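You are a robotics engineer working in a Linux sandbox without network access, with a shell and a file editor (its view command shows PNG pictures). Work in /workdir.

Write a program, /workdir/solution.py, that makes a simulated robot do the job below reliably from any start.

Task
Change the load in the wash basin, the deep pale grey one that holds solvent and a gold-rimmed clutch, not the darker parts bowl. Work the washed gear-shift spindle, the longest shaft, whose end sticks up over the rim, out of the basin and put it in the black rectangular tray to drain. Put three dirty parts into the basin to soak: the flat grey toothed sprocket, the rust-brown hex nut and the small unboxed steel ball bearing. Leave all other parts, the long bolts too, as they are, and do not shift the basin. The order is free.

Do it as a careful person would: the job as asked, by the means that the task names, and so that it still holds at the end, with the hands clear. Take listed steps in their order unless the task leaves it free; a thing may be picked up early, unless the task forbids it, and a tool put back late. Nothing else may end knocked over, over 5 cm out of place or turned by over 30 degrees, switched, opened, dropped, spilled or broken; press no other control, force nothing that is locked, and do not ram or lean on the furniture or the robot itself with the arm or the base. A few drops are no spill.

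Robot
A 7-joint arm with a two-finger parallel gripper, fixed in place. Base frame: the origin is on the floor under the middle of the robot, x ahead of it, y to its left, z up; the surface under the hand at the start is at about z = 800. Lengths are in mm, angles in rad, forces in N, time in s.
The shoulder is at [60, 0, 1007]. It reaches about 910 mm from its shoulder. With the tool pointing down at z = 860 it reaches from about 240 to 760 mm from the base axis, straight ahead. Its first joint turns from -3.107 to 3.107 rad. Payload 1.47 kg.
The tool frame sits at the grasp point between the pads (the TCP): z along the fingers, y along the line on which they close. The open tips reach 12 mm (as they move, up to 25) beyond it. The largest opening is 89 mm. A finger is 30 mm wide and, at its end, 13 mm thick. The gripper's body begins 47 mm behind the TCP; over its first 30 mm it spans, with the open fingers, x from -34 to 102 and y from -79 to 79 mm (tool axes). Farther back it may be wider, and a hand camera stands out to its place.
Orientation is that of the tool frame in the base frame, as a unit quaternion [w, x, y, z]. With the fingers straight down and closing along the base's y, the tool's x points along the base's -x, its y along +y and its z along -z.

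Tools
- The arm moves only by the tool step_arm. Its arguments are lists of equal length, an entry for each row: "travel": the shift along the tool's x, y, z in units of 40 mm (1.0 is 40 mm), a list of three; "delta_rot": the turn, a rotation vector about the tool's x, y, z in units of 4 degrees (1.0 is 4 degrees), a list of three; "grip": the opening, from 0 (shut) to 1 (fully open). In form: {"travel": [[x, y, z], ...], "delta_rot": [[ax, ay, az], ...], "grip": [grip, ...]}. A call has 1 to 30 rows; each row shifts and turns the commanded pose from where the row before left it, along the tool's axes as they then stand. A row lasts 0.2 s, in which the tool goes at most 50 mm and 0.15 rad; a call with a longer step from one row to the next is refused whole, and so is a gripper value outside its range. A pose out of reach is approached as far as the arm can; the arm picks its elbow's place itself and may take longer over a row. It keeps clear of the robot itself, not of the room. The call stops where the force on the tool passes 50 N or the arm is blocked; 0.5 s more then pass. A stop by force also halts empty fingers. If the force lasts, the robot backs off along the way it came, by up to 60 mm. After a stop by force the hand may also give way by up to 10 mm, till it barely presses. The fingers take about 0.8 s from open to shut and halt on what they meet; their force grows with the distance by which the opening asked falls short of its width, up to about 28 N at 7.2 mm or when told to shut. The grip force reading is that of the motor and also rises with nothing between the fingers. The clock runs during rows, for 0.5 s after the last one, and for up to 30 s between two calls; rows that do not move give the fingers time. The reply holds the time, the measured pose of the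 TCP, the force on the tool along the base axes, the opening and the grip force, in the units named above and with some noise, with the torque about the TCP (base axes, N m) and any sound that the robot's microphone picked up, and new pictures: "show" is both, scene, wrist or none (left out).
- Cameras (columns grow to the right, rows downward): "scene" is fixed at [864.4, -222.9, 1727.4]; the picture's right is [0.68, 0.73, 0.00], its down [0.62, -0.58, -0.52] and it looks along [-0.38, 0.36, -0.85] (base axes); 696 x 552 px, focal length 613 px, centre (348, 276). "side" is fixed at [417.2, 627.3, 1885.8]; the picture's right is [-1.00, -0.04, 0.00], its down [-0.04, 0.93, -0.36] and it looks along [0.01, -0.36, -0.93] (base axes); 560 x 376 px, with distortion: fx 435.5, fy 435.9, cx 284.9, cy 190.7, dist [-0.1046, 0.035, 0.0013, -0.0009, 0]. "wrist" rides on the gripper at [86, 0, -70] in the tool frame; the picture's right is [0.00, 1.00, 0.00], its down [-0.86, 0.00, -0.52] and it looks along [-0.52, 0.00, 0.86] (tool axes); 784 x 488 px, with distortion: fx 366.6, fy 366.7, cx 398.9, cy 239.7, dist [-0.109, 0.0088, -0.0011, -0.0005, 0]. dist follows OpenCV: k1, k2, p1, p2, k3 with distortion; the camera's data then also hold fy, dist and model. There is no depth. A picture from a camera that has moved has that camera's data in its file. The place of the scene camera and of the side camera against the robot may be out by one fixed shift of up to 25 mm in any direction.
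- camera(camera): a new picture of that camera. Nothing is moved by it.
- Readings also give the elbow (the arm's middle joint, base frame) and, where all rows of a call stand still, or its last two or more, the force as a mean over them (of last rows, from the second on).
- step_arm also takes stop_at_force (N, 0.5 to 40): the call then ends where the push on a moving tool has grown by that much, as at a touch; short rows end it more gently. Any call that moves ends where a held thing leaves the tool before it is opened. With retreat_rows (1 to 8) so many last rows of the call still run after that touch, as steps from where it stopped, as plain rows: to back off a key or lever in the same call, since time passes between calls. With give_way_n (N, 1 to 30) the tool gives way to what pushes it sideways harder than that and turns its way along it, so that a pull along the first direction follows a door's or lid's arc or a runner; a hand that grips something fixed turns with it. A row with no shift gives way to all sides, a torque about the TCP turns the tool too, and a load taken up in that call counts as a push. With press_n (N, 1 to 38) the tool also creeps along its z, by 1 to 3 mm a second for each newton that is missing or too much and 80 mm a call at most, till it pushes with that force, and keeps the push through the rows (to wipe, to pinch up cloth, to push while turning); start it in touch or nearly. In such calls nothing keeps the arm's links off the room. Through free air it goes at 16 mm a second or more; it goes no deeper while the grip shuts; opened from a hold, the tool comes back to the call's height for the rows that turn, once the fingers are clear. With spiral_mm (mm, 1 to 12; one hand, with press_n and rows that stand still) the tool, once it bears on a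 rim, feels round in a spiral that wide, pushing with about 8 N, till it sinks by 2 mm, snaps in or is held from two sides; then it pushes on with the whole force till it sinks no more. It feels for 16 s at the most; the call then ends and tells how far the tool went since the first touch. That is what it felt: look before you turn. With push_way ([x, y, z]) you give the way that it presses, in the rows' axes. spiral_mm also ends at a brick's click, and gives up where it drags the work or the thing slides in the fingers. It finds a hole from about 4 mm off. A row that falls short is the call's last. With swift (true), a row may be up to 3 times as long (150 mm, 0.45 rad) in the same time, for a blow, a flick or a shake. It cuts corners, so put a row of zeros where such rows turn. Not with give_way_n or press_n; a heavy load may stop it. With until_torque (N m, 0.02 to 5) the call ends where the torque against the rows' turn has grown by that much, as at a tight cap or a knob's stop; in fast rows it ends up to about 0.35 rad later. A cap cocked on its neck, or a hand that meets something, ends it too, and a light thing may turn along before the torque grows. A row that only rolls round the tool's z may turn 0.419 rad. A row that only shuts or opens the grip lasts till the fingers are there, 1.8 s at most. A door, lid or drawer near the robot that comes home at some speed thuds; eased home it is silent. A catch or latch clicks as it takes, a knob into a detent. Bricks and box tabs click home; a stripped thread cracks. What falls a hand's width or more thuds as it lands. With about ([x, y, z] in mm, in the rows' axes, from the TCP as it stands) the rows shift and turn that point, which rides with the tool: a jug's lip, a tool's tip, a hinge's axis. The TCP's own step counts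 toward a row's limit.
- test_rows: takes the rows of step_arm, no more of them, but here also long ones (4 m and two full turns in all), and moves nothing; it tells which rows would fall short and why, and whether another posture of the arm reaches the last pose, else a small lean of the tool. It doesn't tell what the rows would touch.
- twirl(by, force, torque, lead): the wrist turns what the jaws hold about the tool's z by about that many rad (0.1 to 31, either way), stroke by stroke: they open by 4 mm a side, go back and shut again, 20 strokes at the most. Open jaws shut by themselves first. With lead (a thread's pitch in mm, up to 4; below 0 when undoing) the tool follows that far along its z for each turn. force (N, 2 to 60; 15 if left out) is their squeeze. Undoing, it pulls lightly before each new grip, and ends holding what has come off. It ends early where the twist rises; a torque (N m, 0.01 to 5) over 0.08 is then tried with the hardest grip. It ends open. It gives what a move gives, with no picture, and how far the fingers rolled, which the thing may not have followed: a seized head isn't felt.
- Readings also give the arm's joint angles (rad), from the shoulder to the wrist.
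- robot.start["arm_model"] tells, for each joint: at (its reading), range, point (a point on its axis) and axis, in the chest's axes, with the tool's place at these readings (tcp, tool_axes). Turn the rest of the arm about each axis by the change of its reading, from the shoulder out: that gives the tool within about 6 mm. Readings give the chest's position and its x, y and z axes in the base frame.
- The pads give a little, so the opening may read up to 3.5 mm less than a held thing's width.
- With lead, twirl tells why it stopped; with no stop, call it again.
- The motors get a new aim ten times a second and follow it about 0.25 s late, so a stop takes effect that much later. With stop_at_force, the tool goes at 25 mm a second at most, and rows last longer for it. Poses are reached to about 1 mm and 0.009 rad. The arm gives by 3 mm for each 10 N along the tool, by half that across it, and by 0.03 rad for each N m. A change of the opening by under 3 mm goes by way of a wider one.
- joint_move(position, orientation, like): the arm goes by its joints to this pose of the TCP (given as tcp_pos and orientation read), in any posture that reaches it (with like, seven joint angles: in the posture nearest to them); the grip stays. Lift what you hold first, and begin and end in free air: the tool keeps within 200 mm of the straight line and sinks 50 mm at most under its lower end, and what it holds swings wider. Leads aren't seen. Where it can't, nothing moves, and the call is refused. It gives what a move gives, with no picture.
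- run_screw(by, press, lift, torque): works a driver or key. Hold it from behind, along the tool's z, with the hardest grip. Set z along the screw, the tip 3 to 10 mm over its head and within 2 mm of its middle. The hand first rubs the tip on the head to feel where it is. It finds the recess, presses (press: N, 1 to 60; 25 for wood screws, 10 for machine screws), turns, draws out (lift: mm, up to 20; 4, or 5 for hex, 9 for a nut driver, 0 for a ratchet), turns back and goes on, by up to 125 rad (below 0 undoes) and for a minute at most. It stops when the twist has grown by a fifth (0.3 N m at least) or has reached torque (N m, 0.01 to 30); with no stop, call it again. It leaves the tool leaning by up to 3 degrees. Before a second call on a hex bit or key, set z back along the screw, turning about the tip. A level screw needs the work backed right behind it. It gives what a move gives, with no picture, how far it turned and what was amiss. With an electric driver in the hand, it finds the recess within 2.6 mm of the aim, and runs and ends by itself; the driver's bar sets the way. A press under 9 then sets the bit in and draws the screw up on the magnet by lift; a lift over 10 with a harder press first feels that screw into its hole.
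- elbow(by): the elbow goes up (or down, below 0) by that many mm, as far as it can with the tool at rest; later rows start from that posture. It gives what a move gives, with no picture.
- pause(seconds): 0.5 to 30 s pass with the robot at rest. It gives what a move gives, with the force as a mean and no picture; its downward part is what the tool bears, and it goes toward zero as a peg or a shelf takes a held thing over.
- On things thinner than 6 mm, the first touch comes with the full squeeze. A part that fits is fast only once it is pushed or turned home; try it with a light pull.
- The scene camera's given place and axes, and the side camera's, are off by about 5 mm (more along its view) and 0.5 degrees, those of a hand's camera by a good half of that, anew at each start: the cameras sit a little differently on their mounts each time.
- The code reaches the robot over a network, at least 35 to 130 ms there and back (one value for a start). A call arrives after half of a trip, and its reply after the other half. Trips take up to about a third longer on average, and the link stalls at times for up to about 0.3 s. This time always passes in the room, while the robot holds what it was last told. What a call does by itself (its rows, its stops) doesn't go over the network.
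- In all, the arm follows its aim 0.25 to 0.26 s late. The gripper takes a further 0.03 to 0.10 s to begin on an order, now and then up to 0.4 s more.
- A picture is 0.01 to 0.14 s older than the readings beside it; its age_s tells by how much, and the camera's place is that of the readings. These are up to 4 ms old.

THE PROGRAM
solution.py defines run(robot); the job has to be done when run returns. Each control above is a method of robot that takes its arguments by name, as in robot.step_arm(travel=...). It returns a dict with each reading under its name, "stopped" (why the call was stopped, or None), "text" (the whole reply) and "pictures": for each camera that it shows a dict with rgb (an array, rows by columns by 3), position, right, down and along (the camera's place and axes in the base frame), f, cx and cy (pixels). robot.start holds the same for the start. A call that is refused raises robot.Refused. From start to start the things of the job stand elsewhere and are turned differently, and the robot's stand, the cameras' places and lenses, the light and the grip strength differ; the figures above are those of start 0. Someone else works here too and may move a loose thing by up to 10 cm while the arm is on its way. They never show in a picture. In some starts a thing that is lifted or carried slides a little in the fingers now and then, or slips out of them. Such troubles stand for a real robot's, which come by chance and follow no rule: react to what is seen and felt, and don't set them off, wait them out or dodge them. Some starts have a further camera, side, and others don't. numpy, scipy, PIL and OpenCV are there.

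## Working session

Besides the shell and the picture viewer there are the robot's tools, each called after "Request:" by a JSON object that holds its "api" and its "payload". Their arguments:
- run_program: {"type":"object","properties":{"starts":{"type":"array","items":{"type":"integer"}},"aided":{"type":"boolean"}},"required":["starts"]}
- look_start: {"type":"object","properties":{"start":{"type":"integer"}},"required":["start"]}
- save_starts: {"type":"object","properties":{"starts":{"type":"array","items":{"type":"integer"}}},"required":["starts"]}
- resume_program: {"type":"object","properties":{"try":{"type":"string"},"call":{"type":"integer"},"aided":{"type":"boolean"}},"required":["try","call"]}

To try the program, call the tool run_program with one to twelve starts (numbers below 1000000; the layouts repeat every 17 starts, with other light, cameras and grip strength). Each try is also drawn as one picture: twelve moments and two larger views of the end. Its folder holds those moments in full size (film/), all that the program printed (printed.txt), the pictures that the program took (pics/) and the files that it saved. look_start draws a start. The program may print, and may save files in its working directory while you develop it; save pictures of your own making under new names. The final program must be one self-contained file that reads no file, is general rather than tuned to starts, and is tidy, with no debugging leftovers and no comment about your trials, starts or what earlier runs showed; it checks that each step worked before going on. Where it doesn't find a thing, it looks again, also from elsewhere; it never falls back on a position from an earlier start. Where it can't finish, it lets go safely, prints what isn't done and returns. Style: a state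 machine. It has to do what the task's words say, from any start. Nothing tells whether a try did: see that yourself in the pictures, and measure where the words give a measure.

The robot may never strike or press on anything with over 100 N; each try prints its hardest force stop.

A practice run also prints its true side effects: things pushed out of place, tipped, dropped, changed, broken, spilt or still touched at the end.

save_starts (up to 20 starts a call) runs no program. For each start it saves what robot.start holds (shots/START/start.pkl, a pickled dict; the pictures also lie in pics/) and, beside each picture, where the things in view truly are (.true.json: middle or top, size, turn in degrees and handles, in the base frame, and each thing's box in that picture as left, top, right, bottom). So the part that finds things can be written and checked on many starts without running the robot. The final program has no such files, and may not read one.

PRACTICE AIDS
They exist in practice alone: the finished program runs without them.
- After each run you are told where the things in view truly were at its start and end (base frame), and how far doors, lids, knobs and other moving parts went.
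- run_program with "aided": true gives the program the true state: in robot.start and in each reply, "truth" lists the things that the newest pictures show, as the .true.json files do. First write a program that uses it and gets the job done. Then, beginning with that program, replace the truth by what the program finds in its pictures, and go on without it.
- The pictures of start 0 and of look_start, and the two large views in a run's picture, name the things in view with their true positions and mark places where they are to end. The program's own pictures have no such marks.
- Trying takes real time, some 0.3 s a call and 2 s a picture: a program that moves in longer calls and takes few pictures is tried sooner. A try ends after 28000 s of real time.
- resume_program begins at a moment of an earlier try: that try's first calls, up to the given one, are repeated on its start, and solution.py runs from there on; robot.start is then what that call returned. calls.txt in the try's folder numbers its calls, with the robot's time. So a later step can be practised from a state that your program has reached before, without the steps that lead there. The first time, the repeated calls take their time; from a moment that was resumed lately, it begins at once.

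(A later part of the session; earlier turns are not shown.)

Request:
{"api": "run_program", "payload": {"starts": [112,114,116,117,118,119], "aided": true}}

```text
start 112: the program ran to its end; ended at 336 s after 136 calls; force stops 0; side effects: none; picture: runs/025_start112/film.png
truly, at the start (base frame, mm): gear-shift spindle middle [842.0, 205.0, 847.0], turned 50.0 degrees; drain tray middle [492.0, 350.0, 833.0], turned 180.0 degrees; front sprocket middle [451.0, 303.0, 812.0], turned -178.0 degrees; wash basin middle [804.0, 205.0, 846.0], turned 90.0 degrees; rusty nut middle [445.0, 219.0, 814.0], turned -178.0 degrees; worn ball bearing middle [292.0, 154.0, 804.0], turned -40.0 degrees; long flange bolt middle [502.0, 296.0, 816.0], turned -51.0 degrees; long flange bolt middle [417.0, 384.0, 811.0], turned -110.0 degrees; worn ball bearing inner race middle [292.0, 154.0, 804.0], turned to 0.0 degrees (shut 0.0, open 360.0); long flange bolt middle [433.0, 461.0, 812.0], turned -92.0 degrees; rubber mallet middle [260.0, 370.0, 829.0], turned 94.0 degrees; long flange bolt middle [562.0, 397.0, 820.0], turned -156.0 degrees; sprocket cover middle [468.0, 50.0, 825.0], turned 90.0 degrees
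truly, at the end (base frame, mm): gear-shift spindle middle [517.0, 373.0, 826.0], turned 115.0 degrees; drain tray middle [492.0, 350.0, 833.0], turned 180.0 degrees; front sprocket middle [451.0, 303.0, 812.0], turned -178.0 degrees; wash basin middle [804.0, 205.0, 846.0], turned 90.0 degrees; rusty nut middle [444.0, 219.0, 814.0], turned -178.0 degrees; worn ball bearing middle [292.0, 154.0, 804.0], turned -40.0 degrees; sprocket cover middle [468.0, 50.0, 825.0], turned 90.0 degrees; clutch cover middle [510.0, -202.0, 842.0], turned 90.0 degrees; worn ball bearing inner race middle [292.0, 154.0, 804.0], turned to 0.0 degrees (shut 0.0, open 360.0); flat screwdriver middle [225.0, -150.0, 815.0], turned 92.0 degrees; kick-start lever middle [647.0, 51.0, 815.0], turned 90.0 degrees; kick-start lever boss middle [634.0, 164.0, 811.0], turned to -0.0 degrees (shut 0.0, open -95.0); long flange bolt middle [502.0, 296.0, 816.0], turned -51.0 degrees
truly, parts that move: worn ball bearing inner race turns from 0 (shut) to 360 (open) degrees: 0 at the start, 0 to 0 on the way, 0 at the end; kick-start lever boss turns from 0 (shut) to -95 (open) degrees: -0 at the start, -0 to -0 on the way, -0 at the end; degreaser bottle trigger turns from 0 (shut) to 20 (open) degrees: -0 at the start, -0 to -0 on the way, -0 at the end; caliper slider slides from 0 (shut) to 150 (open) mm: -0 at the start, -0 to -0 on the way, -0 at the end; bearing box lid turns from 0 (shut) to 150 (open) degrees: -0 at the start, -0 to -0 on the way, -0 at the end; bearing box lid turns from 0 (shut) to 150 (open) degrees: -0 at the start, -0 to -0 on the way, -0 at the end; bearing box lid turns from 0 (shut) to 150 (open) degrees: -0 at the start, -0 to -0 on the way, -0 at the end

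start 114: the program ran to its end; ended at 154 s after 70 calls; force stops 0; side effects: none; picture: runs/025_start114/film.png
truly, at the start (base frame, mm): gear-shift spindle middle [842.0, 205.0, 847.0], turned 50.0 degrees; drain tray middle [513.0, 516.0, 829.0], turned 177.0 degrees; front sprocket middle [469.0, 472.0, 811.0], turned 180.0 degrees; wash basin middle [804.0, 206.0, 846.0], turned 90.0 degrees; rusty nut middle [458.0, 388.0, 814.0], turned 180.0 degrees; worn ball bearing middle [285.0, -45.0, 804.0], turned -144.0 degrees; sprocket cover middle [468.0, 51.0, 825.0], turned 90.0 degrees; worn ball bearing inner race middle [285.0, -45.0, 804.0], turned to 0.0 degrees (shut 0.0, open 360.0); clutch cover middle [510.0, -202.0, 842.0], turned 90.0 degrees; flat screwdriver middle [225.0, -150.0, 815.0], turned 92.0 degrees; kick-start lever middle [646.0, 51.0, 815.0], turned 90.0 degrees; kick-start lever boss middle [633.0, 164.0, 811.0], turned to -0.0 degrees (shut 0.0, open -95.0)
truly, at the end (base frame, mm): gear-shift spindle middle [598.0, 488.0, 817.0], turned 99.0 degrees; drain tray middle [513.0, 515.0, 828.0], turned 177.0 degrees; front sprocket middle [469.0, 472.0, 810.0], turned 180.0 degrees; wash basin middle [804.0, 206.0, 846.0], turned 90.0 degrees; rusty nut middle [463.0, 410.0, 812.0], turned 161.0 degrees; worn ball bearing middle [285.0, -45.0, 804.0], turned -144.0 degrees; sprocket cover middle [468.0, 51.0, 825.0], turned 90.0 degrees; worn ball bearing inner race middle [285.0, -45.0, 804.0], turned to 0.0 degrees (shut 0.0, open 360.0); clutch cover middle [510.0, -202.0, 842.0], turned 90.0 degrees; flat screwdriver middle [225.0, -150.0, 815.0], turned 92.0 degrees; kick-start lever middle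 [646.0, 51.0, 815.0], turned 90.0 degrees; kick-start lever boss middle [633.0, 164.0, 811.0], turned to -0.0 degrees (shut 0.0, open -95.0)
truly, parts that move: worn ball bearing inner race turns from 0 (shut) to 360 (open) degrees: 0 at the start, 0 to 0 on the way, 0 at the end; kick-start lever boss turns from 0 (shut) to -95 (open) degrees: -0 at the start, -0 to -0 on the way, -0 at the end; bearing box lid turns from 0 (shut) to 150 (open) degrees: -0 at the start, -0 to -0 on the way, -0 at the end; bearing box lid turns from 0 (shut) to 150 (open) degrees: -0 at the start, -0 to -0 on the way, -0 at the end; degreaser bottle trigger turns from 0 (shut) to 20 (open) degrees: -0 at the start, -0 to -0 on the way, -0 at the end; caliper slider slides from 0 (shut) to 150 (open) mm: 0.1 at the start, 0.1 to 0.1 on the way, 0.1 at the end; tester contact finger turns from 0 (shut) to 110 (open) degrees: 110 at the start, 110 to 110 on the way, 110 at the end; bearing box lid turns from 0 (shut) to 150 (open) degrees: -0 at the start, -0 to -0 on the way, -0 at the end

start 116: the program ran to its end; ended at 225 s after 95 calls; force stops 0; side effects: none; picture: runs/025_start116/film.png
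truly, at the start (base frame, mm): gear-shift spindle middle [842.0, 155.0, 847.0], turned 50.0 degrees; drain tray middle [492.0, 300.0, 833.0], turned 180.0 degrees; front sprocket middle [451.0, 254.0, 812.0], turned -178.0 degrees; wash basin middle [804.0, 156.0, 846.0], turned 90.0 degrees; rusty nut middle [444.0, 170.0, 814.0], turned -178.0 degrees; worn ball bearing middle [234.0, 74.0, 804.0], turned 27.0 degrees; clutch cover middle [510.0, -252.0, 842.0], turned 90.0 degrees; sprocket cover middle [468.0, 1.0, 825.0], turned 90.0 degrees; flat screwdriver middle [225.0, -200.0, 815.0], turned 92.0 degrees; kick-start lever middle [647.0, 1.0, 815.0], turned 90.0 degrees; worn ball bearing inner race middle [234.0, 74.0, 804.0], turned to 0.0 degrees (shut 0.0, open 360.0); oil-filter rotor cover middle [695.0, -307.0, 875.0], turned 93.0 degrees; oil pump middle [708.0, -229.0, 822.0], turned 40.0 degrees; kick-start lever boss middle [634.0, 114.0, 811.0], turned to -0.0 degrees (shut 0.0, open -95.0)
truly, at the end (base frame, mm): gear-shift spindle middle [502.0, 292.0, 818.0], turned 118.0 degrees; drain tray middle [492.0, 300.0, 833.0], turned 180.0 degrees; front sprocket middle [451.0, 254.0, 812.0], turned -178.0 degrees; wash basin middle [804.0, 156.0, 846.0], turned 90.0 degrees; rusty nut middle [444.0, 170.0, 814.0], turned -178.0 degrees; worn ball bearing middle [234.0, 74.0, 804.0], turned 27.0 degrees; sprocket cover middle [468.0, 1.0, 825.0], turned 90.0 degrees; worn ball bearing inner race middle [234.0, 74.0, 804.0], turned to 0.0 degrees (shut 0.0, open 360.0); clutch cover middle [510.0, -252.0, 842.0], turned 90.0 degrees; long flange bolt middle [502.0, 246.0, 816.0], turned -51.0 degrees; kick-start lever boss middle [634.0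, 114.0, 811.0], turned to -0.0 degrees (shut 0.0, open -95.0); kick-start lever middle [647.0, 1.0, 815.0], turned 90.0 degrees; flat screwdriver middle [225.0, -200.0, 815.0], turned 92.0 degrees
truly, parts that move: worn ball bearing inner race turns from 0 (shut) to 360 (open) degrees: 0 at the start, 0 to 0 on the way, 0 at the end; kick-start lever boss turns from 0 (shut) to -95 (open) degrees: -0 at the start, -0 to -0 on the way, -0 at the end; caliper slider slides from 0 (shut) to 150 (open) mm: -0 at the start, -0 to -0 on the way, -0 at the end; degreaser bottle trigger turns from 0 (shut) to 20 (open) degrees: -0 at the start, -0 to -0 on the way, -0 at the end; bearing box lid turns from 0 (shut) to 150 (open) degrees: -0 at the start, -0 to -0 on the way, -0 at the end; bearing box lid turns from 0 (shut) to 150 (open) degrees: -0 at the start, -0 to -0 on the way, -0 at the end; bearing box lid turns from 0 (shut) to 150 (open) degrees: -0 at the start, -0 to -0 on the way, -0 at the end

start 117: the program ran to its end; ended at 957 s after 453 calls; force stops 0; side effects: none; picture: runs/025_start117/film.png
truly, at the start (base frame, mm): gear-shift spindle middle [842.0, 205.0, 847.0], turned 50.0 degrees; drain tray middle [492.0, 350.0, 833.0], turned 180.0 degrees; front sprocket middle [451.0, 304.0, 812.0], turned -178.0 degrees; wash basin middle [804.0, 206.0, 846.0], turned 90.0 degrees; rusty nut middle [444.0, 220.0, 814.0], turned -178.0 degrees; worn ball bearing middle [248.0, 118.0, 804.0], turned -17.0 degrees; sprocket cover middle [468.0, 51.0, 825.0], turned 90.0 degrees; clutch cover middle [510.0, -202.0, 842.0], turned 90.0 degrees; worn ball bearing inner race middle [248.0, 118.0, 804.0], turned to 0.0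 degrees (shut 0.0, open 360.0); flat screwdriver middle [225.0, -150.0, 815.0], turned 92.0 degrees; kick-start lever middle [647.0, 51.0, 815.0], turned 90.0 degrees; kick-start lever boss middle [634.0, 164.0, 811.0], turned to -0.0 degrees (shut 0.0, open -95.0); long flange bolt middle [502.0, 296.0, 816.0], turned -51.0 degrees
truly, at the end (base frame, mm): gear-shift spindle middle [521.0, 379.0, 819.0], turned 116.0 degrees; drain tray middle [492.0, 350.0, 832.0], turned 180.0 degrees; front sprocket middle [451.0, 303.0, 812.0], turned -178.0 degrees; wash basin middle [804.0, 206.0, 846.0], turned 90.0 degrees; rusty nut middle [444.0, 220.0, 814.0], turned -178.0 degrees; worn ball bearing middle [248.0, 118.0, 804.0], turned -17.0 degrees; sprocket cover middle [468.0, 51.0, 825.0], turned 90.0 degrees; clutch cover middle [510.0, -202.0, 842.0], turned 90.0 degrees; worn ball bearing inner race middle [248.0, 118.0, 804.0], turned to 0.0 degrees (shut 0.0, open 360.0); flat screwdriver middle [225.0, -150.0, 815.0], turned 92.0 degrees; kick-start lever middle [647.0, 51.0, 815.0], turned 90.0 degrees; kick-start lever boss middle [634.0, 164.0, 811.0], turned to -0.0 degrees (shut 0.0, open -95.0); long flange bolt middle [501.0, 296.0, 816.0], turned -51.0 degrees
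truly, parts that move: worn ball bearing inner race turns from 0 (shut) to 360 (open) degrees: 0 at the start, 0 to 0 on the way, 0 at the end; kick-start lever boss turns from 0 (shut) to -95 (open) degrees: -0 at the start, -0 to -0 on the way, -0 at the end; bearing box lid turns from 0 (shut) to 150 (open) degrees: -0 at the start, -0 to -0 on the way, -0 at the end; bearing box lid turns from 0 (shut) to 150 (open) degrees: -0 at the start, -0 to -0 on the way, -0 at the end; degreaser bottle trigger turns from 0 (shut) to 20 (open) degrees: -0 at the start, -0 to -0 on the way, -0 at the end; caliper slider slides from 0 (shut) to 150 (open) mm: -0 at the start, -0 to -0 on the way, -0 at the end; bearing box lid turns from 0 (shut) to 150 (open) degrees: -0 at the start, -0 to -0 on the way, -0 at the end

start 118: the program ran to its end; ended at 439 s after 180 calls; force stops 0; side effects: none; picture: runs/025_start118/film.png
truly, at the start (base frame, mm): gear-shift spindle middle [842.0, 205.0, 847.0], turned 50.0 degrees; drain tray middle [492.0, 350.0, 833.0], turned 180.0 degrees; front sprocket middle [451.0, 304.0, 812.0], turned -178.0 degrees; wash basin middle [804.0, 206.0, 846.0], turned 90.0 degrees; rusty nut middle [444.0, 220.0, 814.0], turned -178.0 degrees; worn ball bearing middle [235.0, 76.0, 804.0], turned -41.0 degrees; long flange bolt middle [502.0, 296.0, 816.0], turned -51.0 degrees; long flange bolt middle [417.0, 384.0, 811.0], turned -110.0 degrees; long flange bolt middle [562.0, 397.0, 820.0], turned -156.0 degrees; sprocket cover middle [468.0, 51.0, 825.0], turned 90.0 degrees; kick-start lever boss middle [634.0, 164.0, 811.0], turned to -0.0 degrees (shut 0.0, open -95.0); long flange bolt middle [433.0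, 461.0, 812.0], turned -92.0 degrees; clutch bolt middle [755.0, 225.0, 862.0], turned 136.0 degrees; clutch bolt middle [785.0, 228.0, 876.0], turned 136.0 degrees; clutch bolt middle [758.0, 255.0, 848.0], turned 136.0 degrees; clutch pack spring middle [759.0, 220.0, 853.0], turned 135.0 degrees
truly, at the end (base frame, mm): gear-shift spindle middle [533.0, 341.0, 820.0], turned -64.0 degrees; drain tray middle [492.0, 350.0, 833.0], turned 180.0 degrees; front sprocket middle [451.0, 304.0, 812.0], turned -178.0 degrees; wash basin middle [828.0, 207.0, 846.0], turned 83.0 degrees; rusty nut middle [444.0, 220.0, 814.0], turned -178.0 degrees; worn ball bearing middle [235.0, 76.0, 804.0], turned -41.0 degrees; sprocket cover middle [468.0, 51.0, 825.0], turned 90.0 degrees; clutch cover middle [510.0, -202.0, 842.0], turned 90.0 degrees; worn ball bearing inner race middle [235.0, 76.0, 804.0], turned to 0.0 degrees (shut 0.0, open 360.0); flat screwdriver middle [225.0, -150.0, 815.0], turned 92.0 degrees; kick-start lever middle [647.0, 51.0, 815.0], turned 90.0 degrees; kick-start lever boss middle [634.0, 164.0, 811.0], turned to 0.0 degrees (shut 0.0, open -95.0); long flange bolt middle [502.0, 296.0, 816.0], turned -51.0 degrees
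truly, parts that move: kick-start lever boss turns from 0 (shut) to -95 (open) degrees: -0 at the start, -0 to -0 on the way, 0 at the end; worn ball bearing inner race turns from 0 (shut) to 360 (open) degrees: 0 at the start, 0 to 0 on the way, 0 at the end; degreaser bottle trigger turns from 0 (shut) to 20 (open) degrees: -0 at the start, -0 to -0 on the way, -0 at the end; caliper slider slides from 0 (shut) to 150 (open) mm: -0 at the start, -0 to -0 on the way, -0 at the end; bearing box lid turns from 0 (shut) to 150 (open) degrees: -0 at the start, -0 to -0 on the way, -0 at the end; bearing box lid turns from 0 (shut) to 150 (open) degrees: -0 at the start, -0 to -0 on the way, -0 at the end; bearing box lid turns from 0 (shut) to 150 (open) degrees: -0 at the start, -0 to -0 on the way, -0 at the end; bearing box lid turns from 0 (shut) to 150 (open) degrees: -0 at the start, -0 to -0 on the way, -0 at the end

start 119: the program ran to its end; ended at 214 s after 94 calls; force stops 0; side effects: drain tray was pushed out of place; picture: runs/025_start119/film.png
truly, at the start (base frame, mm): gear-shift spindle middle [842.0, 205.0, 847.0], turned 50.0 degrees; drain tray middle [492.0, 350.0, 833.0], turned 180.0 degrees; front sprocket middle [451.0, 303.0, 812.0], turned -178.0 degrees; wash basin middle [804.0, 205.0, 846.0], turned 90.0 degrees; rusty nut middle [445.0, 219.0, 814.0], turned -178.0 degrees; worn ball bearing middle [252.0, 98.0, 804.0], turned -90.0 degrees; long flange bolt middle [417.0, 384.0, 811.0], turned -110.0 degrees; long flange bolt middle [502.0, 296.0, 816.0], turned -51.0 degrees; rubber mallet middle [260.0, 370.0, 829.0], turned 94.0 degrees; long flange bolt middle [433.0, 461.0, 812.0], turned -92.0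 degrees; long flange bolt middle [562.0, 397.0, 820.0], turned -156.0 degrees; worn ball bearing inner race middle [252.0, 98.0, 804.0], turned to 0.0 degrees (shut 0.0, open 360.0)
truly, at the end (base frame, mm): gear-shift spindle middle [488.0, 330.0, 814.0], turned 112.0 degrees; drain tray middle [437.0, 324.0, 829.0], turned -176.0 degrees; front sprocket middle [398.0, 273.0, 812.0], turned -173.0 degrees; wash basin middle [804.0, 205.0, 846.0], turned 90.0 degrees; rusty nut middle [401.0, 191.0, 816.0], turned -172.0 degrees; worn ball bearing middle [252.0, 98.0, 804.0], turned -90.0 degrees; sprocket cover middle [468.0, 50.0, 825.0], turned 90.0 degrees; clutch cover middle [510.0, -202.0, 842.0], turned 90.0 degrees; worn ball bearing inner race middle [252.0, 98.0, 804.0], turned to 0.0 degrees (shut 0.0, open 360.0); flat screwdriver middle [225.0, -150.0, 815.0], turned 92.0 degrees; kick-start lever middle [647.0, 51.0, 815.0], turned 90.0 degrees; long flange bolt middle [450.0, 271.0, 813.0], turned -46.0 degrees; kick-start lever boss middle [634.0, 164.0, 811.0], turned to 0.0 degrees (shut 0.0, open -95.0)
truly, parts that move: worn ball bearing inner race turns from 0 (shut) to 360 (open) degrees: 0 at the start, 0 to 0 on the way, 0 at the end; kick-start lever boss turns from 0 (shut) to -95 (open) degrees: -0 at the start, -0 to -0 on the way, 0 at the end; degreaser bottle trigger turns from 0 (shut) to 20 (open) degrees: -0 at the start, -0 to -0 on the way, -0 at the end; caliper slider slides from 0 (shut) to 150 (open) mm: -0 at the start, -0 to -0 on the way, -0 at the end; bearing box lid turns from 0 (shut) to 150 (open) degrees: -0 at the start, -0 to -0 on the way, -0 at the end; bearing box lid turns from 0 (shut) to 150 (open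) degrees: -0 at the start, -0 to -0 on the way, -0 at the end; bearing box lid turns from 0 (shut) to 150 (open) degrees: -0 at the start, -0 to -0 on the way, -0 at the end
```

```bash
cd /workdir/dev; ls; wc -l src/*; python sumy.py 025
```

```text
a.png
an1.py
b.png
base.py
brief.sh
build.sh
cal.pkl
cal.py
cal2.py
cal3.py
e1.py
ed.py
f1.py
f2.py
f3.py
geo.py
geo2.py
geo3.py
hs.py
kin.py
lg.sh
lib.py
m0.png
m1.png
m2.png
mont.py
old
p1.py
p2.py
p3.py
p4.py
p5.py
p6.py
p7.py
p8.py
p9.py
part_cases.pkl
pk.py
proto.py
r46.sh
spin_cases.pkl
src
sumy.py
t1.py
t10.py
t11.py
t12.py
t13.py
t14.py
t15.py
t16.py
t2.py
t20.py
t21.py
t22.py
t23.py
t24.py
t25.py
t26.py
t27.py
t28.py
t29.py
t3.py
t30.py
t31.py
t32.py
t33.py
t34.py
t35.py
t36.py
t37.py
t38.py
t39.py
t4.py
t40.py
t41.py
t42.py
t43.py
t44.py
t45.py
t46.py
t47.py
t48.py
t49.py
t5.py
t50.py
t51.py
t52.py
t53.py
t54.py
t55.py
t56.py
t57.py
t58.py
t59.py
t6.py
t60.py
t61.py
t62.py
t63.py
t64.py
t65.py
t66.py
t67.py
t68.py
t69.py
t7.py
t8.py
t9.py
tail.py
two.sh
z1.py
z2.py
z3.py
  267 src/a_core.py
   76 src/b_hand.py
  342 src/c_find.py
  262 src/d_parts.py
  400 src/e_plan.py
  119 src/f_arm.py
  486 src/g_job.py
 1952 total
025_start112 SURVEY G:spin SLIP@LAY_S[624.7,378.9,1005.2] G:spin touch@GRASP_S G:spin DRAG_SPINDLE G:spin touch@GRASP_S
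025_start114 SURVEY G:spin SLIP@LAY_S[574.9,543.7,1003.5]
025_start116 SURVEY G:spin SLIP@LAY_S[571.7,350.4,1002.3] G:spin
025_start117 SURVEY G:spin SLIP@LAY_S[664.2,364.8,1008.6] SEARCH_SPINDLE SEARCH_SPINDLE SEARCH_SPINDLE SEARCH_SPINDLE SEARCH_SPINDLE G:spin DRAG_SPINDLE SEARCH_SPINDLE G:spin DRAG_SPINDLE G:spin touch@GRASP_S SEARCH_SPINDLE G:spin touch@GRASP_S
025_start118 SURVEY G:spin SLIP@LAY_S[623.7,377.6,1006.5] G:spin DRAG_SPINDLE REACH@DRAG_SPINDLE REACH@DRAG_SPINDLE RECOVER REACH@RECOVER RECOVER REACH@RECOVER RECOVER REACH@RECOVER RECOVER REACH@RECOVER RECOVER G:spin DRAG_SPINDLE G:spin touch@GRASP_S G:spin touch@GRASP_S G:spin
025_start119 SURVEY G:spin SLIP@LAY_S[697.5,344.5,1012.0] G:spin
```

```bash
cd /workdir/dev; cat src/a_core.py src/b_hand.py
```

```text
"""Change the load of the wash basin: spindle out into the tray, three dirty parts in.

Lengths are in mm and angles in degrees unless a name says otherwise; places are in the base frame.
"""
import contextlib
import copy
import functools
import itertools
from collections import Counter
from dataclasses import dataclass
from enum import Enum, auto

import cv2
import numpy as np
from scipy import ndimage
from scipy.spatial.transform import Rotation

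UP = np.array([0.0, 0.0, 1.0])
BENCH = 800.0


# ---------------------------------------------------------------- geometry

def unit(v):
    return v / np.maximum(np.sqrt(dot(v, v)), 1e-9)[..., None]


def dot(a, b):
    return np.einsum("...i,...i->...", a, b)


def level_distance(a, b):
    return np.linalg.norm(np.subtract(a, b)[..., :2], axis=-1)


def short_of(limit, value):
    return np.maximum(limit - value, 0)


def heading(degrees):
    """The level unit vector of a compass direction."""
    a = np.radians(degrees)
    return np.stack([np.cos(a), np.sin(a), np.zeros_like(a)], -1)


def turned(rotation_vectors):
    return Rotation.from_rotvec(rotation_vectors, degrees=True).as_matrix()


def placed(points, origin, axes):
    """Points of a body in the base frame, for one pose or for many."""
    return origin[..., None, :] + points @ np.swapaxes(axes, -1, -2)


def turn_between(axes, later):
    """The rotation vector that leads from one set of axes to another, about the first set."""
    return Rotation.from_matrix(axes.T @ later).as_rotvec(degrees=True)


def between(start, goal, count):
    """Evenly spaced poses after start, up to goal."""
    (place, axes), turn = start, turn_between(start[1], goal[1])
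    return [(place + share * (goal[0] - place), axes @ turned(share * turn)) for share in np.arange(1, count + 1) / count]


def segment(a, b, step):
    return np.linspace(a, b, int(np.linalg.norm(np.subtract(b, a)) / step) + 2)


def straight(a, b, step):
    """Points and tangents of a straight edge."""
    points = segment(a, b, step)
    return points, np.broadcast_to(unit(points[-1] - points[0]), points.shape)


def circle(radius, height=0.0, count=60):
    """Points and tangents of a level circle round the origin."""
    angles = np.arange(count) * 360 / count
    return radius * heading(angles) + height * UP, heading(angles + 90)


def joined(*outlines):
    return tuple(np.vstack(part) for part in zip(*outlines))


def minimise(cost, guess, spread, rounds=14, count=120):
    """Cross-entropy search. cost takes a row for each candidate; gives the best row and its cost."""
    random = np.random.default_rng(0)
    best = mean = np.array(guess, float)
    cover = np.diag(np.square(np.array(spread, float)))
    for _ in range(rounds):
        tried = random.multivariate_normal(mean, cover, count, method="eigh")
        tried[0] = best
        costs = cost(tried)
        elite = tried[np.argsort(costs)[:count // 7]]
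        best, mean = elite[0], elite.mean(0)
        cover = 0.75 * np.cov(elite.T) + 0.25 * cover
    return best, float(costs.min())


def explore(cost, low, high, count=3000, keep=3):
    """Searches a whole box: the best few of many random candidates are refined."""
    tried = np.random.default_rng(0).uniform(low, high, (count, len(low)))
    costs = np.concatenate([cost(rows) for rows in np.array_split(tried, count // 250)])
    spread = np.subtract(high, low) / 14
    return min((minimise(cost, tried[k], spread) for k in np.argsort(costs)[:keep]), key=lambda fit: fit[1])


# ---------------------------------------------------------------- pictures

def edge_field(rgb, thin):
    """Edge directions as doubled-angle vectors, of nearly unit length on any clear edge."""
    light = np.sqrt(rgb.mean(2) + 10)
    smooth = cv2.GaussianBlur(np.dstack([light, (rgb[..., 0] - rgb[..., 2]) / light]), (0, 0), 0.8)
    gx, gy = cv2.Sobel(smooth, cv2.CV_32F, 1, 0) / 8, cv2.Sobel(smooth, cv2.CV_32F, 0, 1) / 8
    stronger = np.argmax(gx * gx + gy * gy, 2)[..., None]
    gx, gy = (np.take_along_axis(g, stronger, 2)[..., 0] for g in (gx, gy))
    size = np.hypot(gx, gy) + 1e-6
    weight = size ** 2 / (size ** 2 + 0.15 ** 2)
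    if thin:
        v, u = np.indices(size.shape, np.float32)
        ahead, behind = (cv2.remap(size, u + k * gx / size, v + k * gy / size, cv2.INTER_LINEAR)
                         for k in (1, -1))
        weight *= np.clip(1 + 4 * (size - np.maximum(ahead, behind)) / size, 0, 1)
    return np.dstack([gx * gx - gy * gy, 2 * gx * gy]) * (weight / size ** 2)[..., None]


def patches(mask, least):
    """The connected parts of a mask that have more than so many cells."""
    labels, _ = ndimage.label(mask)
    return mask & (np.bincount(labels.ravel())[labels] > least)


class View:
    """A picture with its camera. offset corrects the camera's place, along its own axes."""

    def __init__(self, picture, offset=np.zeros(3)):
        self.picture = np.asarray(picture["rgb"])
        self.axes = np.array([picture["right"], picture["down"], picture["along"]], float)
        self.eye = np.array(picture["position"], float) + offset @ self.axes
        self.lens = np.array([[picture["f"], 0, picture["cx"]],
                              [0, picture.get("fy", picture["f"]), picture["cy"]], [0, 0, 1.0]])
        self.dist = np.array(picture.get("dist", np.zeros(5)), float)
        self.clear = np.ones(self.picture.shape[:2], np.float32)

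    @property
    def rgb(self):
        return self.picture.astype(np.float32)

    @property
    def grey(self):
        return cv2.transform(self.rgb, np.full((1, 3), 1 / 3))

    def pixels(self, points):
        local = np.subtract(points, self.eye, dtype=np.float32) @ self.axes.T.astype(np.float32)
        depth = np.maximum(local[..., 2], 1)
        x, y = np.clip(local[..., 0] / depth, -1.7, 1.7), np.clip(local[..., 1] / depth, -1.7, 1.7)
        k1, k2, p1, p2, k3 = self.dist.tolist()
        r = x * x + y * y
        gain = np.maximum(1 + r * (k1 + r * (k2 + r * k3)), 0.7)
        u = x * gain + 2 * p1 * x * y + p2 * (r + 2 * x * x)
        v = y * gain + 2 * p2 * x * y + p1 * (r + 2 * y * y)
        (fx, _, cx), (_, fy, cy) = self.lens[:2].tolist()
        return np.stack([fx * u + cx, fy * v + cy], -1)

    def rays(self, pixels):
        flat = cv2.undistortPoints(np.array(pixels, float).reshape(-1, 1, 2), self.lens, self.dist)
        return unit(np.insert(flat[:, 0], 2, 1, axis=1) @ self.axes)

    def read(self, layer, points):
        """A layer of the picture at points in space (an array of rows of them); 0 outside it."""
        return cv2.remap(layer, self.pixels(points), None, cv2.INTER_LINEAR)

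    def without(self, *bodies):
        """This view, disregarding what convex bodies with the given corners cover."""
        view = copy.copy(self)
        view.clear = self.clear.copy()
        for corners in bodies:
            hull = cv2.convexHull(self.pixels(corners).round().astype(np.int32))
            cv2.fillConvexPoly(view.clear, hull, 0)
            cv2.polylines(view.clear, [hull], True, 0, 9)
        return view

    def change_since(self, earlier):
        """For each pixel, whether it differs from what an earlier view from the same pose showed."""
        points = self.rays(np.dstack(np.indices(self.clear.shape)[::-1])).reshape(self.picture.shape)
        points *= (BENCH + 30 - self.eye[2]) / np.minimum(points[..., 2:], -0.1)
        points += self.eye
        seen = cv2.erode(self.clear * earlier.read(earlier.clear, points), np.ones((11, 11)), borderValue=0) > 0.99
        drift, _ = cv2.phaseCorrelate(*((grey - cv2.GaussianBlur(grey, (0, 0), 2)) * seen
                                        for grey in (self.grey, earlier.read(earlier.grey, points))))
        pixels = earlier.pixels(points) + np.clip(np.float32(drift), -6, 6)
        now, then = (np.log(cv2.GaussianBlur(rgb, (0, 0), 1) + 15)
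                     for rgb in (self.rgb, cv2.remap(earlier.rgb, pixels, None, cv2.INTER_LINEAR)))
        shade = np.clip(128 + 100 * (now - then), 0, 255).astype(np.uint8)
        now -= (cv2.medianBlur(shade, 121) - 128.0) / 100
        near = np.ones((3, 3))
        differs = np.maximum(now - cv2.dilate(then, near), cv2.erode(then, near) - now).max(2) > 0.13
        return patches(ndimage.binary_closing(differs & seen, iterations=2), 40)

    def where_changed(self, earlier):
        """This view, disregarding all that looks as it did in an earlier view from the same pose."""
        view = self.without()
        view.clear *= ndimage.binary_fill_holes(ndimage.binary_dilation(self.change_since(earlier), iterations=6))
        return view

    def support(self, points, tangents, blur):
        """For each point of an outline, how well an edge of the picture runs along it (-1 to 1)."""
        here = self.pixels(points)
        a, b = np.moveaxis(unit(self.pixels(points + tangents) - here), -1, 0)
        field = cv2.remap(blurred_edges(self, blur), here, None, cv2.INTER_LINEAR)
        return np.clip(field[..., 0] * (b * b - a * a) - 2 * field[..., 1] * a * b, -1, 1)


@functools.lru_cache(maxsize=8)
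def blurred_edges(view, blur):
    field = edge_field(view.rgb, thin=True) * view.clear[..., None]
    return cv2.GaussianBlur(field, (0, 0), blur) * (0.8 + 0.9 * blur)


class Chart:
    """A square, level grid of places round a centre, to look at pictures from straight above."""

    def __init__(self, centre, half, step):
        self.step = step
        ticks = np.arange(-round(half / step), round(half / step) + 1) * step
        x, y = np.meshgrid(ticks, ticks)
        self.places = (np.stack([x, y, np.zeros_like(x)], -1) + centre).astype(np.float32)

    def at(self, layer, points, outside=0.0):
        """A layer of the chart under points (an array of rows of them)."""
        cells = ((points - self.places[0, 0])[..., :2] / self.step).astype(np.float32)
        return cv2.remap(layer.astype(np.float32), cells, None, cv2.INTER_LINEAR, borderValue=outside)

    def peaks(self, score, apart, count):
        """The places and values of the highest local peaks of a layer."""
        rows, columns = np.nonzero(score == ndimage.maximum_filter(score, int(apart / self.step)))
        order = np.argsort(-score[rows, columns])[:count]
        return [(self.places[r, c].astype(float), score[r, c]) for r, c in zip(rows[order], columns[order])]

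    def edges(self, view):
        field = edge_field(view.read(view.rgb, self.places), thin=False)
        return field * cv2.erode(view.read(view.clear, self.places), np.ones((5, 5)))[..., None]

    def match(self, field, outline, blur):
        """How well an edge field follows a level outline centred on each place."""
        points, tangents = outline
        reach = int((np.abs(points[:, :2]).max() + 3 * blur) / self.step) + 2
        columns, rows = (points[:, :2] / self.step + reach).round().astype(int).T
        a, b = tangents[:, 0], tangents[:, 1]
        score = 0
        for channel, weights in enumerate((b * b - a * a, -2 * a * b)):
            kernel = np.zeros((2 * reach + 1,) * 2, np.float32)
            np.add.at(kernel, (rows, columns), weights / len(points))
            kernel = cv2.GaussianBlur(kernel, (0, 0), blur / self.step)
            score += cv2.filter2D(field[..., channel], -1, kernel, borderType=cv2.BORDER_CONSTANT)
        return score


def fit_outline(views, outline, guess, spread, blurs=(2.5, 1.0)):
    """Fits the parameters of outline(parameters, view) to the edges of the views."""
    for blur in blurs:
        def cost(rows):
            return -np.mean([view.support(*outline(rows, view), blur).mean(-1) for view in views], 0)
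        guess, misfit = minimise(cost, guess, spread)
        spread = np.multiply(spread, 0.35)
    return guess, -misfit


# ---------------------------------------------------------------- the hand's shape

FULL_OPENING = 89.0
CAMERA_MOUNT = np.array([86.0, 0.0, -70.0])
MIRROR = np.array([1, -1, 1])
# Outward from the pad, and back from the tip.
FINGER_SECTION = [(0, 0), (0, 8), (0, 17), (0, 27), (0, 37), (0, 47), (9, 57), (18, 66),
                  (12, 0), (12, 8), (13, 17), (15, 27), (16, 37), (27, 41), (38, 41), (39, 50), (39, 59)]
OPEN_FINGER_PROFILE = np.array([(15, 52.9, -18), (15, 51.2, 9.3), (15, 44.4, 9.3),
                                (-15, 44.6, 10.6), (-15, 44.5, -22)])


def tip_reach(opening):
    """How far the finger tips stand beyond the TCP; they swing on 55 mm links."""
    return np.sqrt(55 ** 2 - (opening / 2 - 9) ** 2) - 30


def box_shell(xs, ys, zs, step=12):
    ticks = [np.linspace(a, b, int(np.ceil((b - a) / step)) + 1) for a, b in (xs, ys, zs)]
    grid = np.stack(np.meshgrid(*ticks, indexing="ij"), -1)
    outside = np.ones(grid.shape[:3], bool)
    outside[1:-1, 1:-1, 1:-1] = False
    return grid[outside]


def finger_shape(opening):
    """Points on the finger at +y, in the tool frame."""
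    return np.array([(x, opening / 2 + y, tip_reach(opening) - back)
                     for y, back in FINGER_SECTION for x in (-15, -5, 5, 15)])


def hand_shape(opening):
    """Points on the whole hand, in the tool frame."""
    side = np.vstack([finger_shape(opening), box_shell((-7, 7), (62, 79), (-62, -42)),
                      box_shell((-7, 7), (72, 86), (-88, -60))])
    body = box_shell((-23, 23), (-53, 53), (-150, -47), 14)
    body[:, 0] *= 1 + (-47 - body[:, 2]) / 160
    return np.vstack([side, side * MIRROR, body, box_shell((-57, -33), (-15, 15), (-122, -80), 15),
                      box_shell((74, 112), (-16, 16), (-100, -64), 16)])


def tool_axes(compass, lean, roll=0.0):
    """The tool leaning from straight down towards a compass direction, the camera on that side."""
    angles = np.stack(np.broadcast_arrays(compass, -lean, -roll), -1)
    return Rotation.from_euler("ZYZ", angles, degrees=True).as_matrix() * [1, -1, -1]


def camera_offset(shots):
    """How far the hand camera sits from its given place, from the open fingers' silhouettes."""
    mount = np.mean([(picture["position"] - place) @ axes for picture, place, axes in shots], 0)
    pose = {name: np.mean([picture[name] @ axes for picture, _, axes in shots], 0)
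            for name in ("right", "down", "along")}
    view = View(dict(shots[0][0], position=mount, rgb=np.mean([s[0]["rgb"] for s in shots], 0), **pose))
    light = cv2.GaussianBlur(np.log(view.grey + 8), (0, 0), 1)
    corners = OPEN_FINGER_PROFILE
    points = np.vstack([np.linspace(a, b, 12)[1:-1] for a, b in zip(corners, corners[1:])])
    tangents = np.repeat(unit(np.diff(corners, axis=0)), 10, 0)
    points, tangents = joined((points, tangents), (points * MIRROR, -tangents * MIRROR))
    offset = np.zeros(3)
    for gap, spread in ((16, 4), (6, 2), (2, 0.7)):
        def cost(rows):
            shifted = points - (rows @ view.axes)[:, None]
            here = view.pixels(shifted)
            out = gap * unit(view.pixels(shifted + tangents) - here)[..., ::-1] * np.float32([-1, 1])
            inside, outside = (cv2.remap(light, here + side, None, cv2.INTER_LINEAR,
                                         borderMode=cv2.BORDER_REPLICATE) for side in (-out, out))
            return np.tanh(inside - outside).mean(-1)
        offset, misfit = minimise(cost, offset, [spread] * 3)
    return offset if misfit < -0.3 else np.zeros(3)


def wrist_view(picture, place, axes, opening, offset):
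    fingers = [placed(finger_shape(opening) * side, place, axes) for side in (1, MIRROR)]
    return View(picture, offset).without(*fingers)
```

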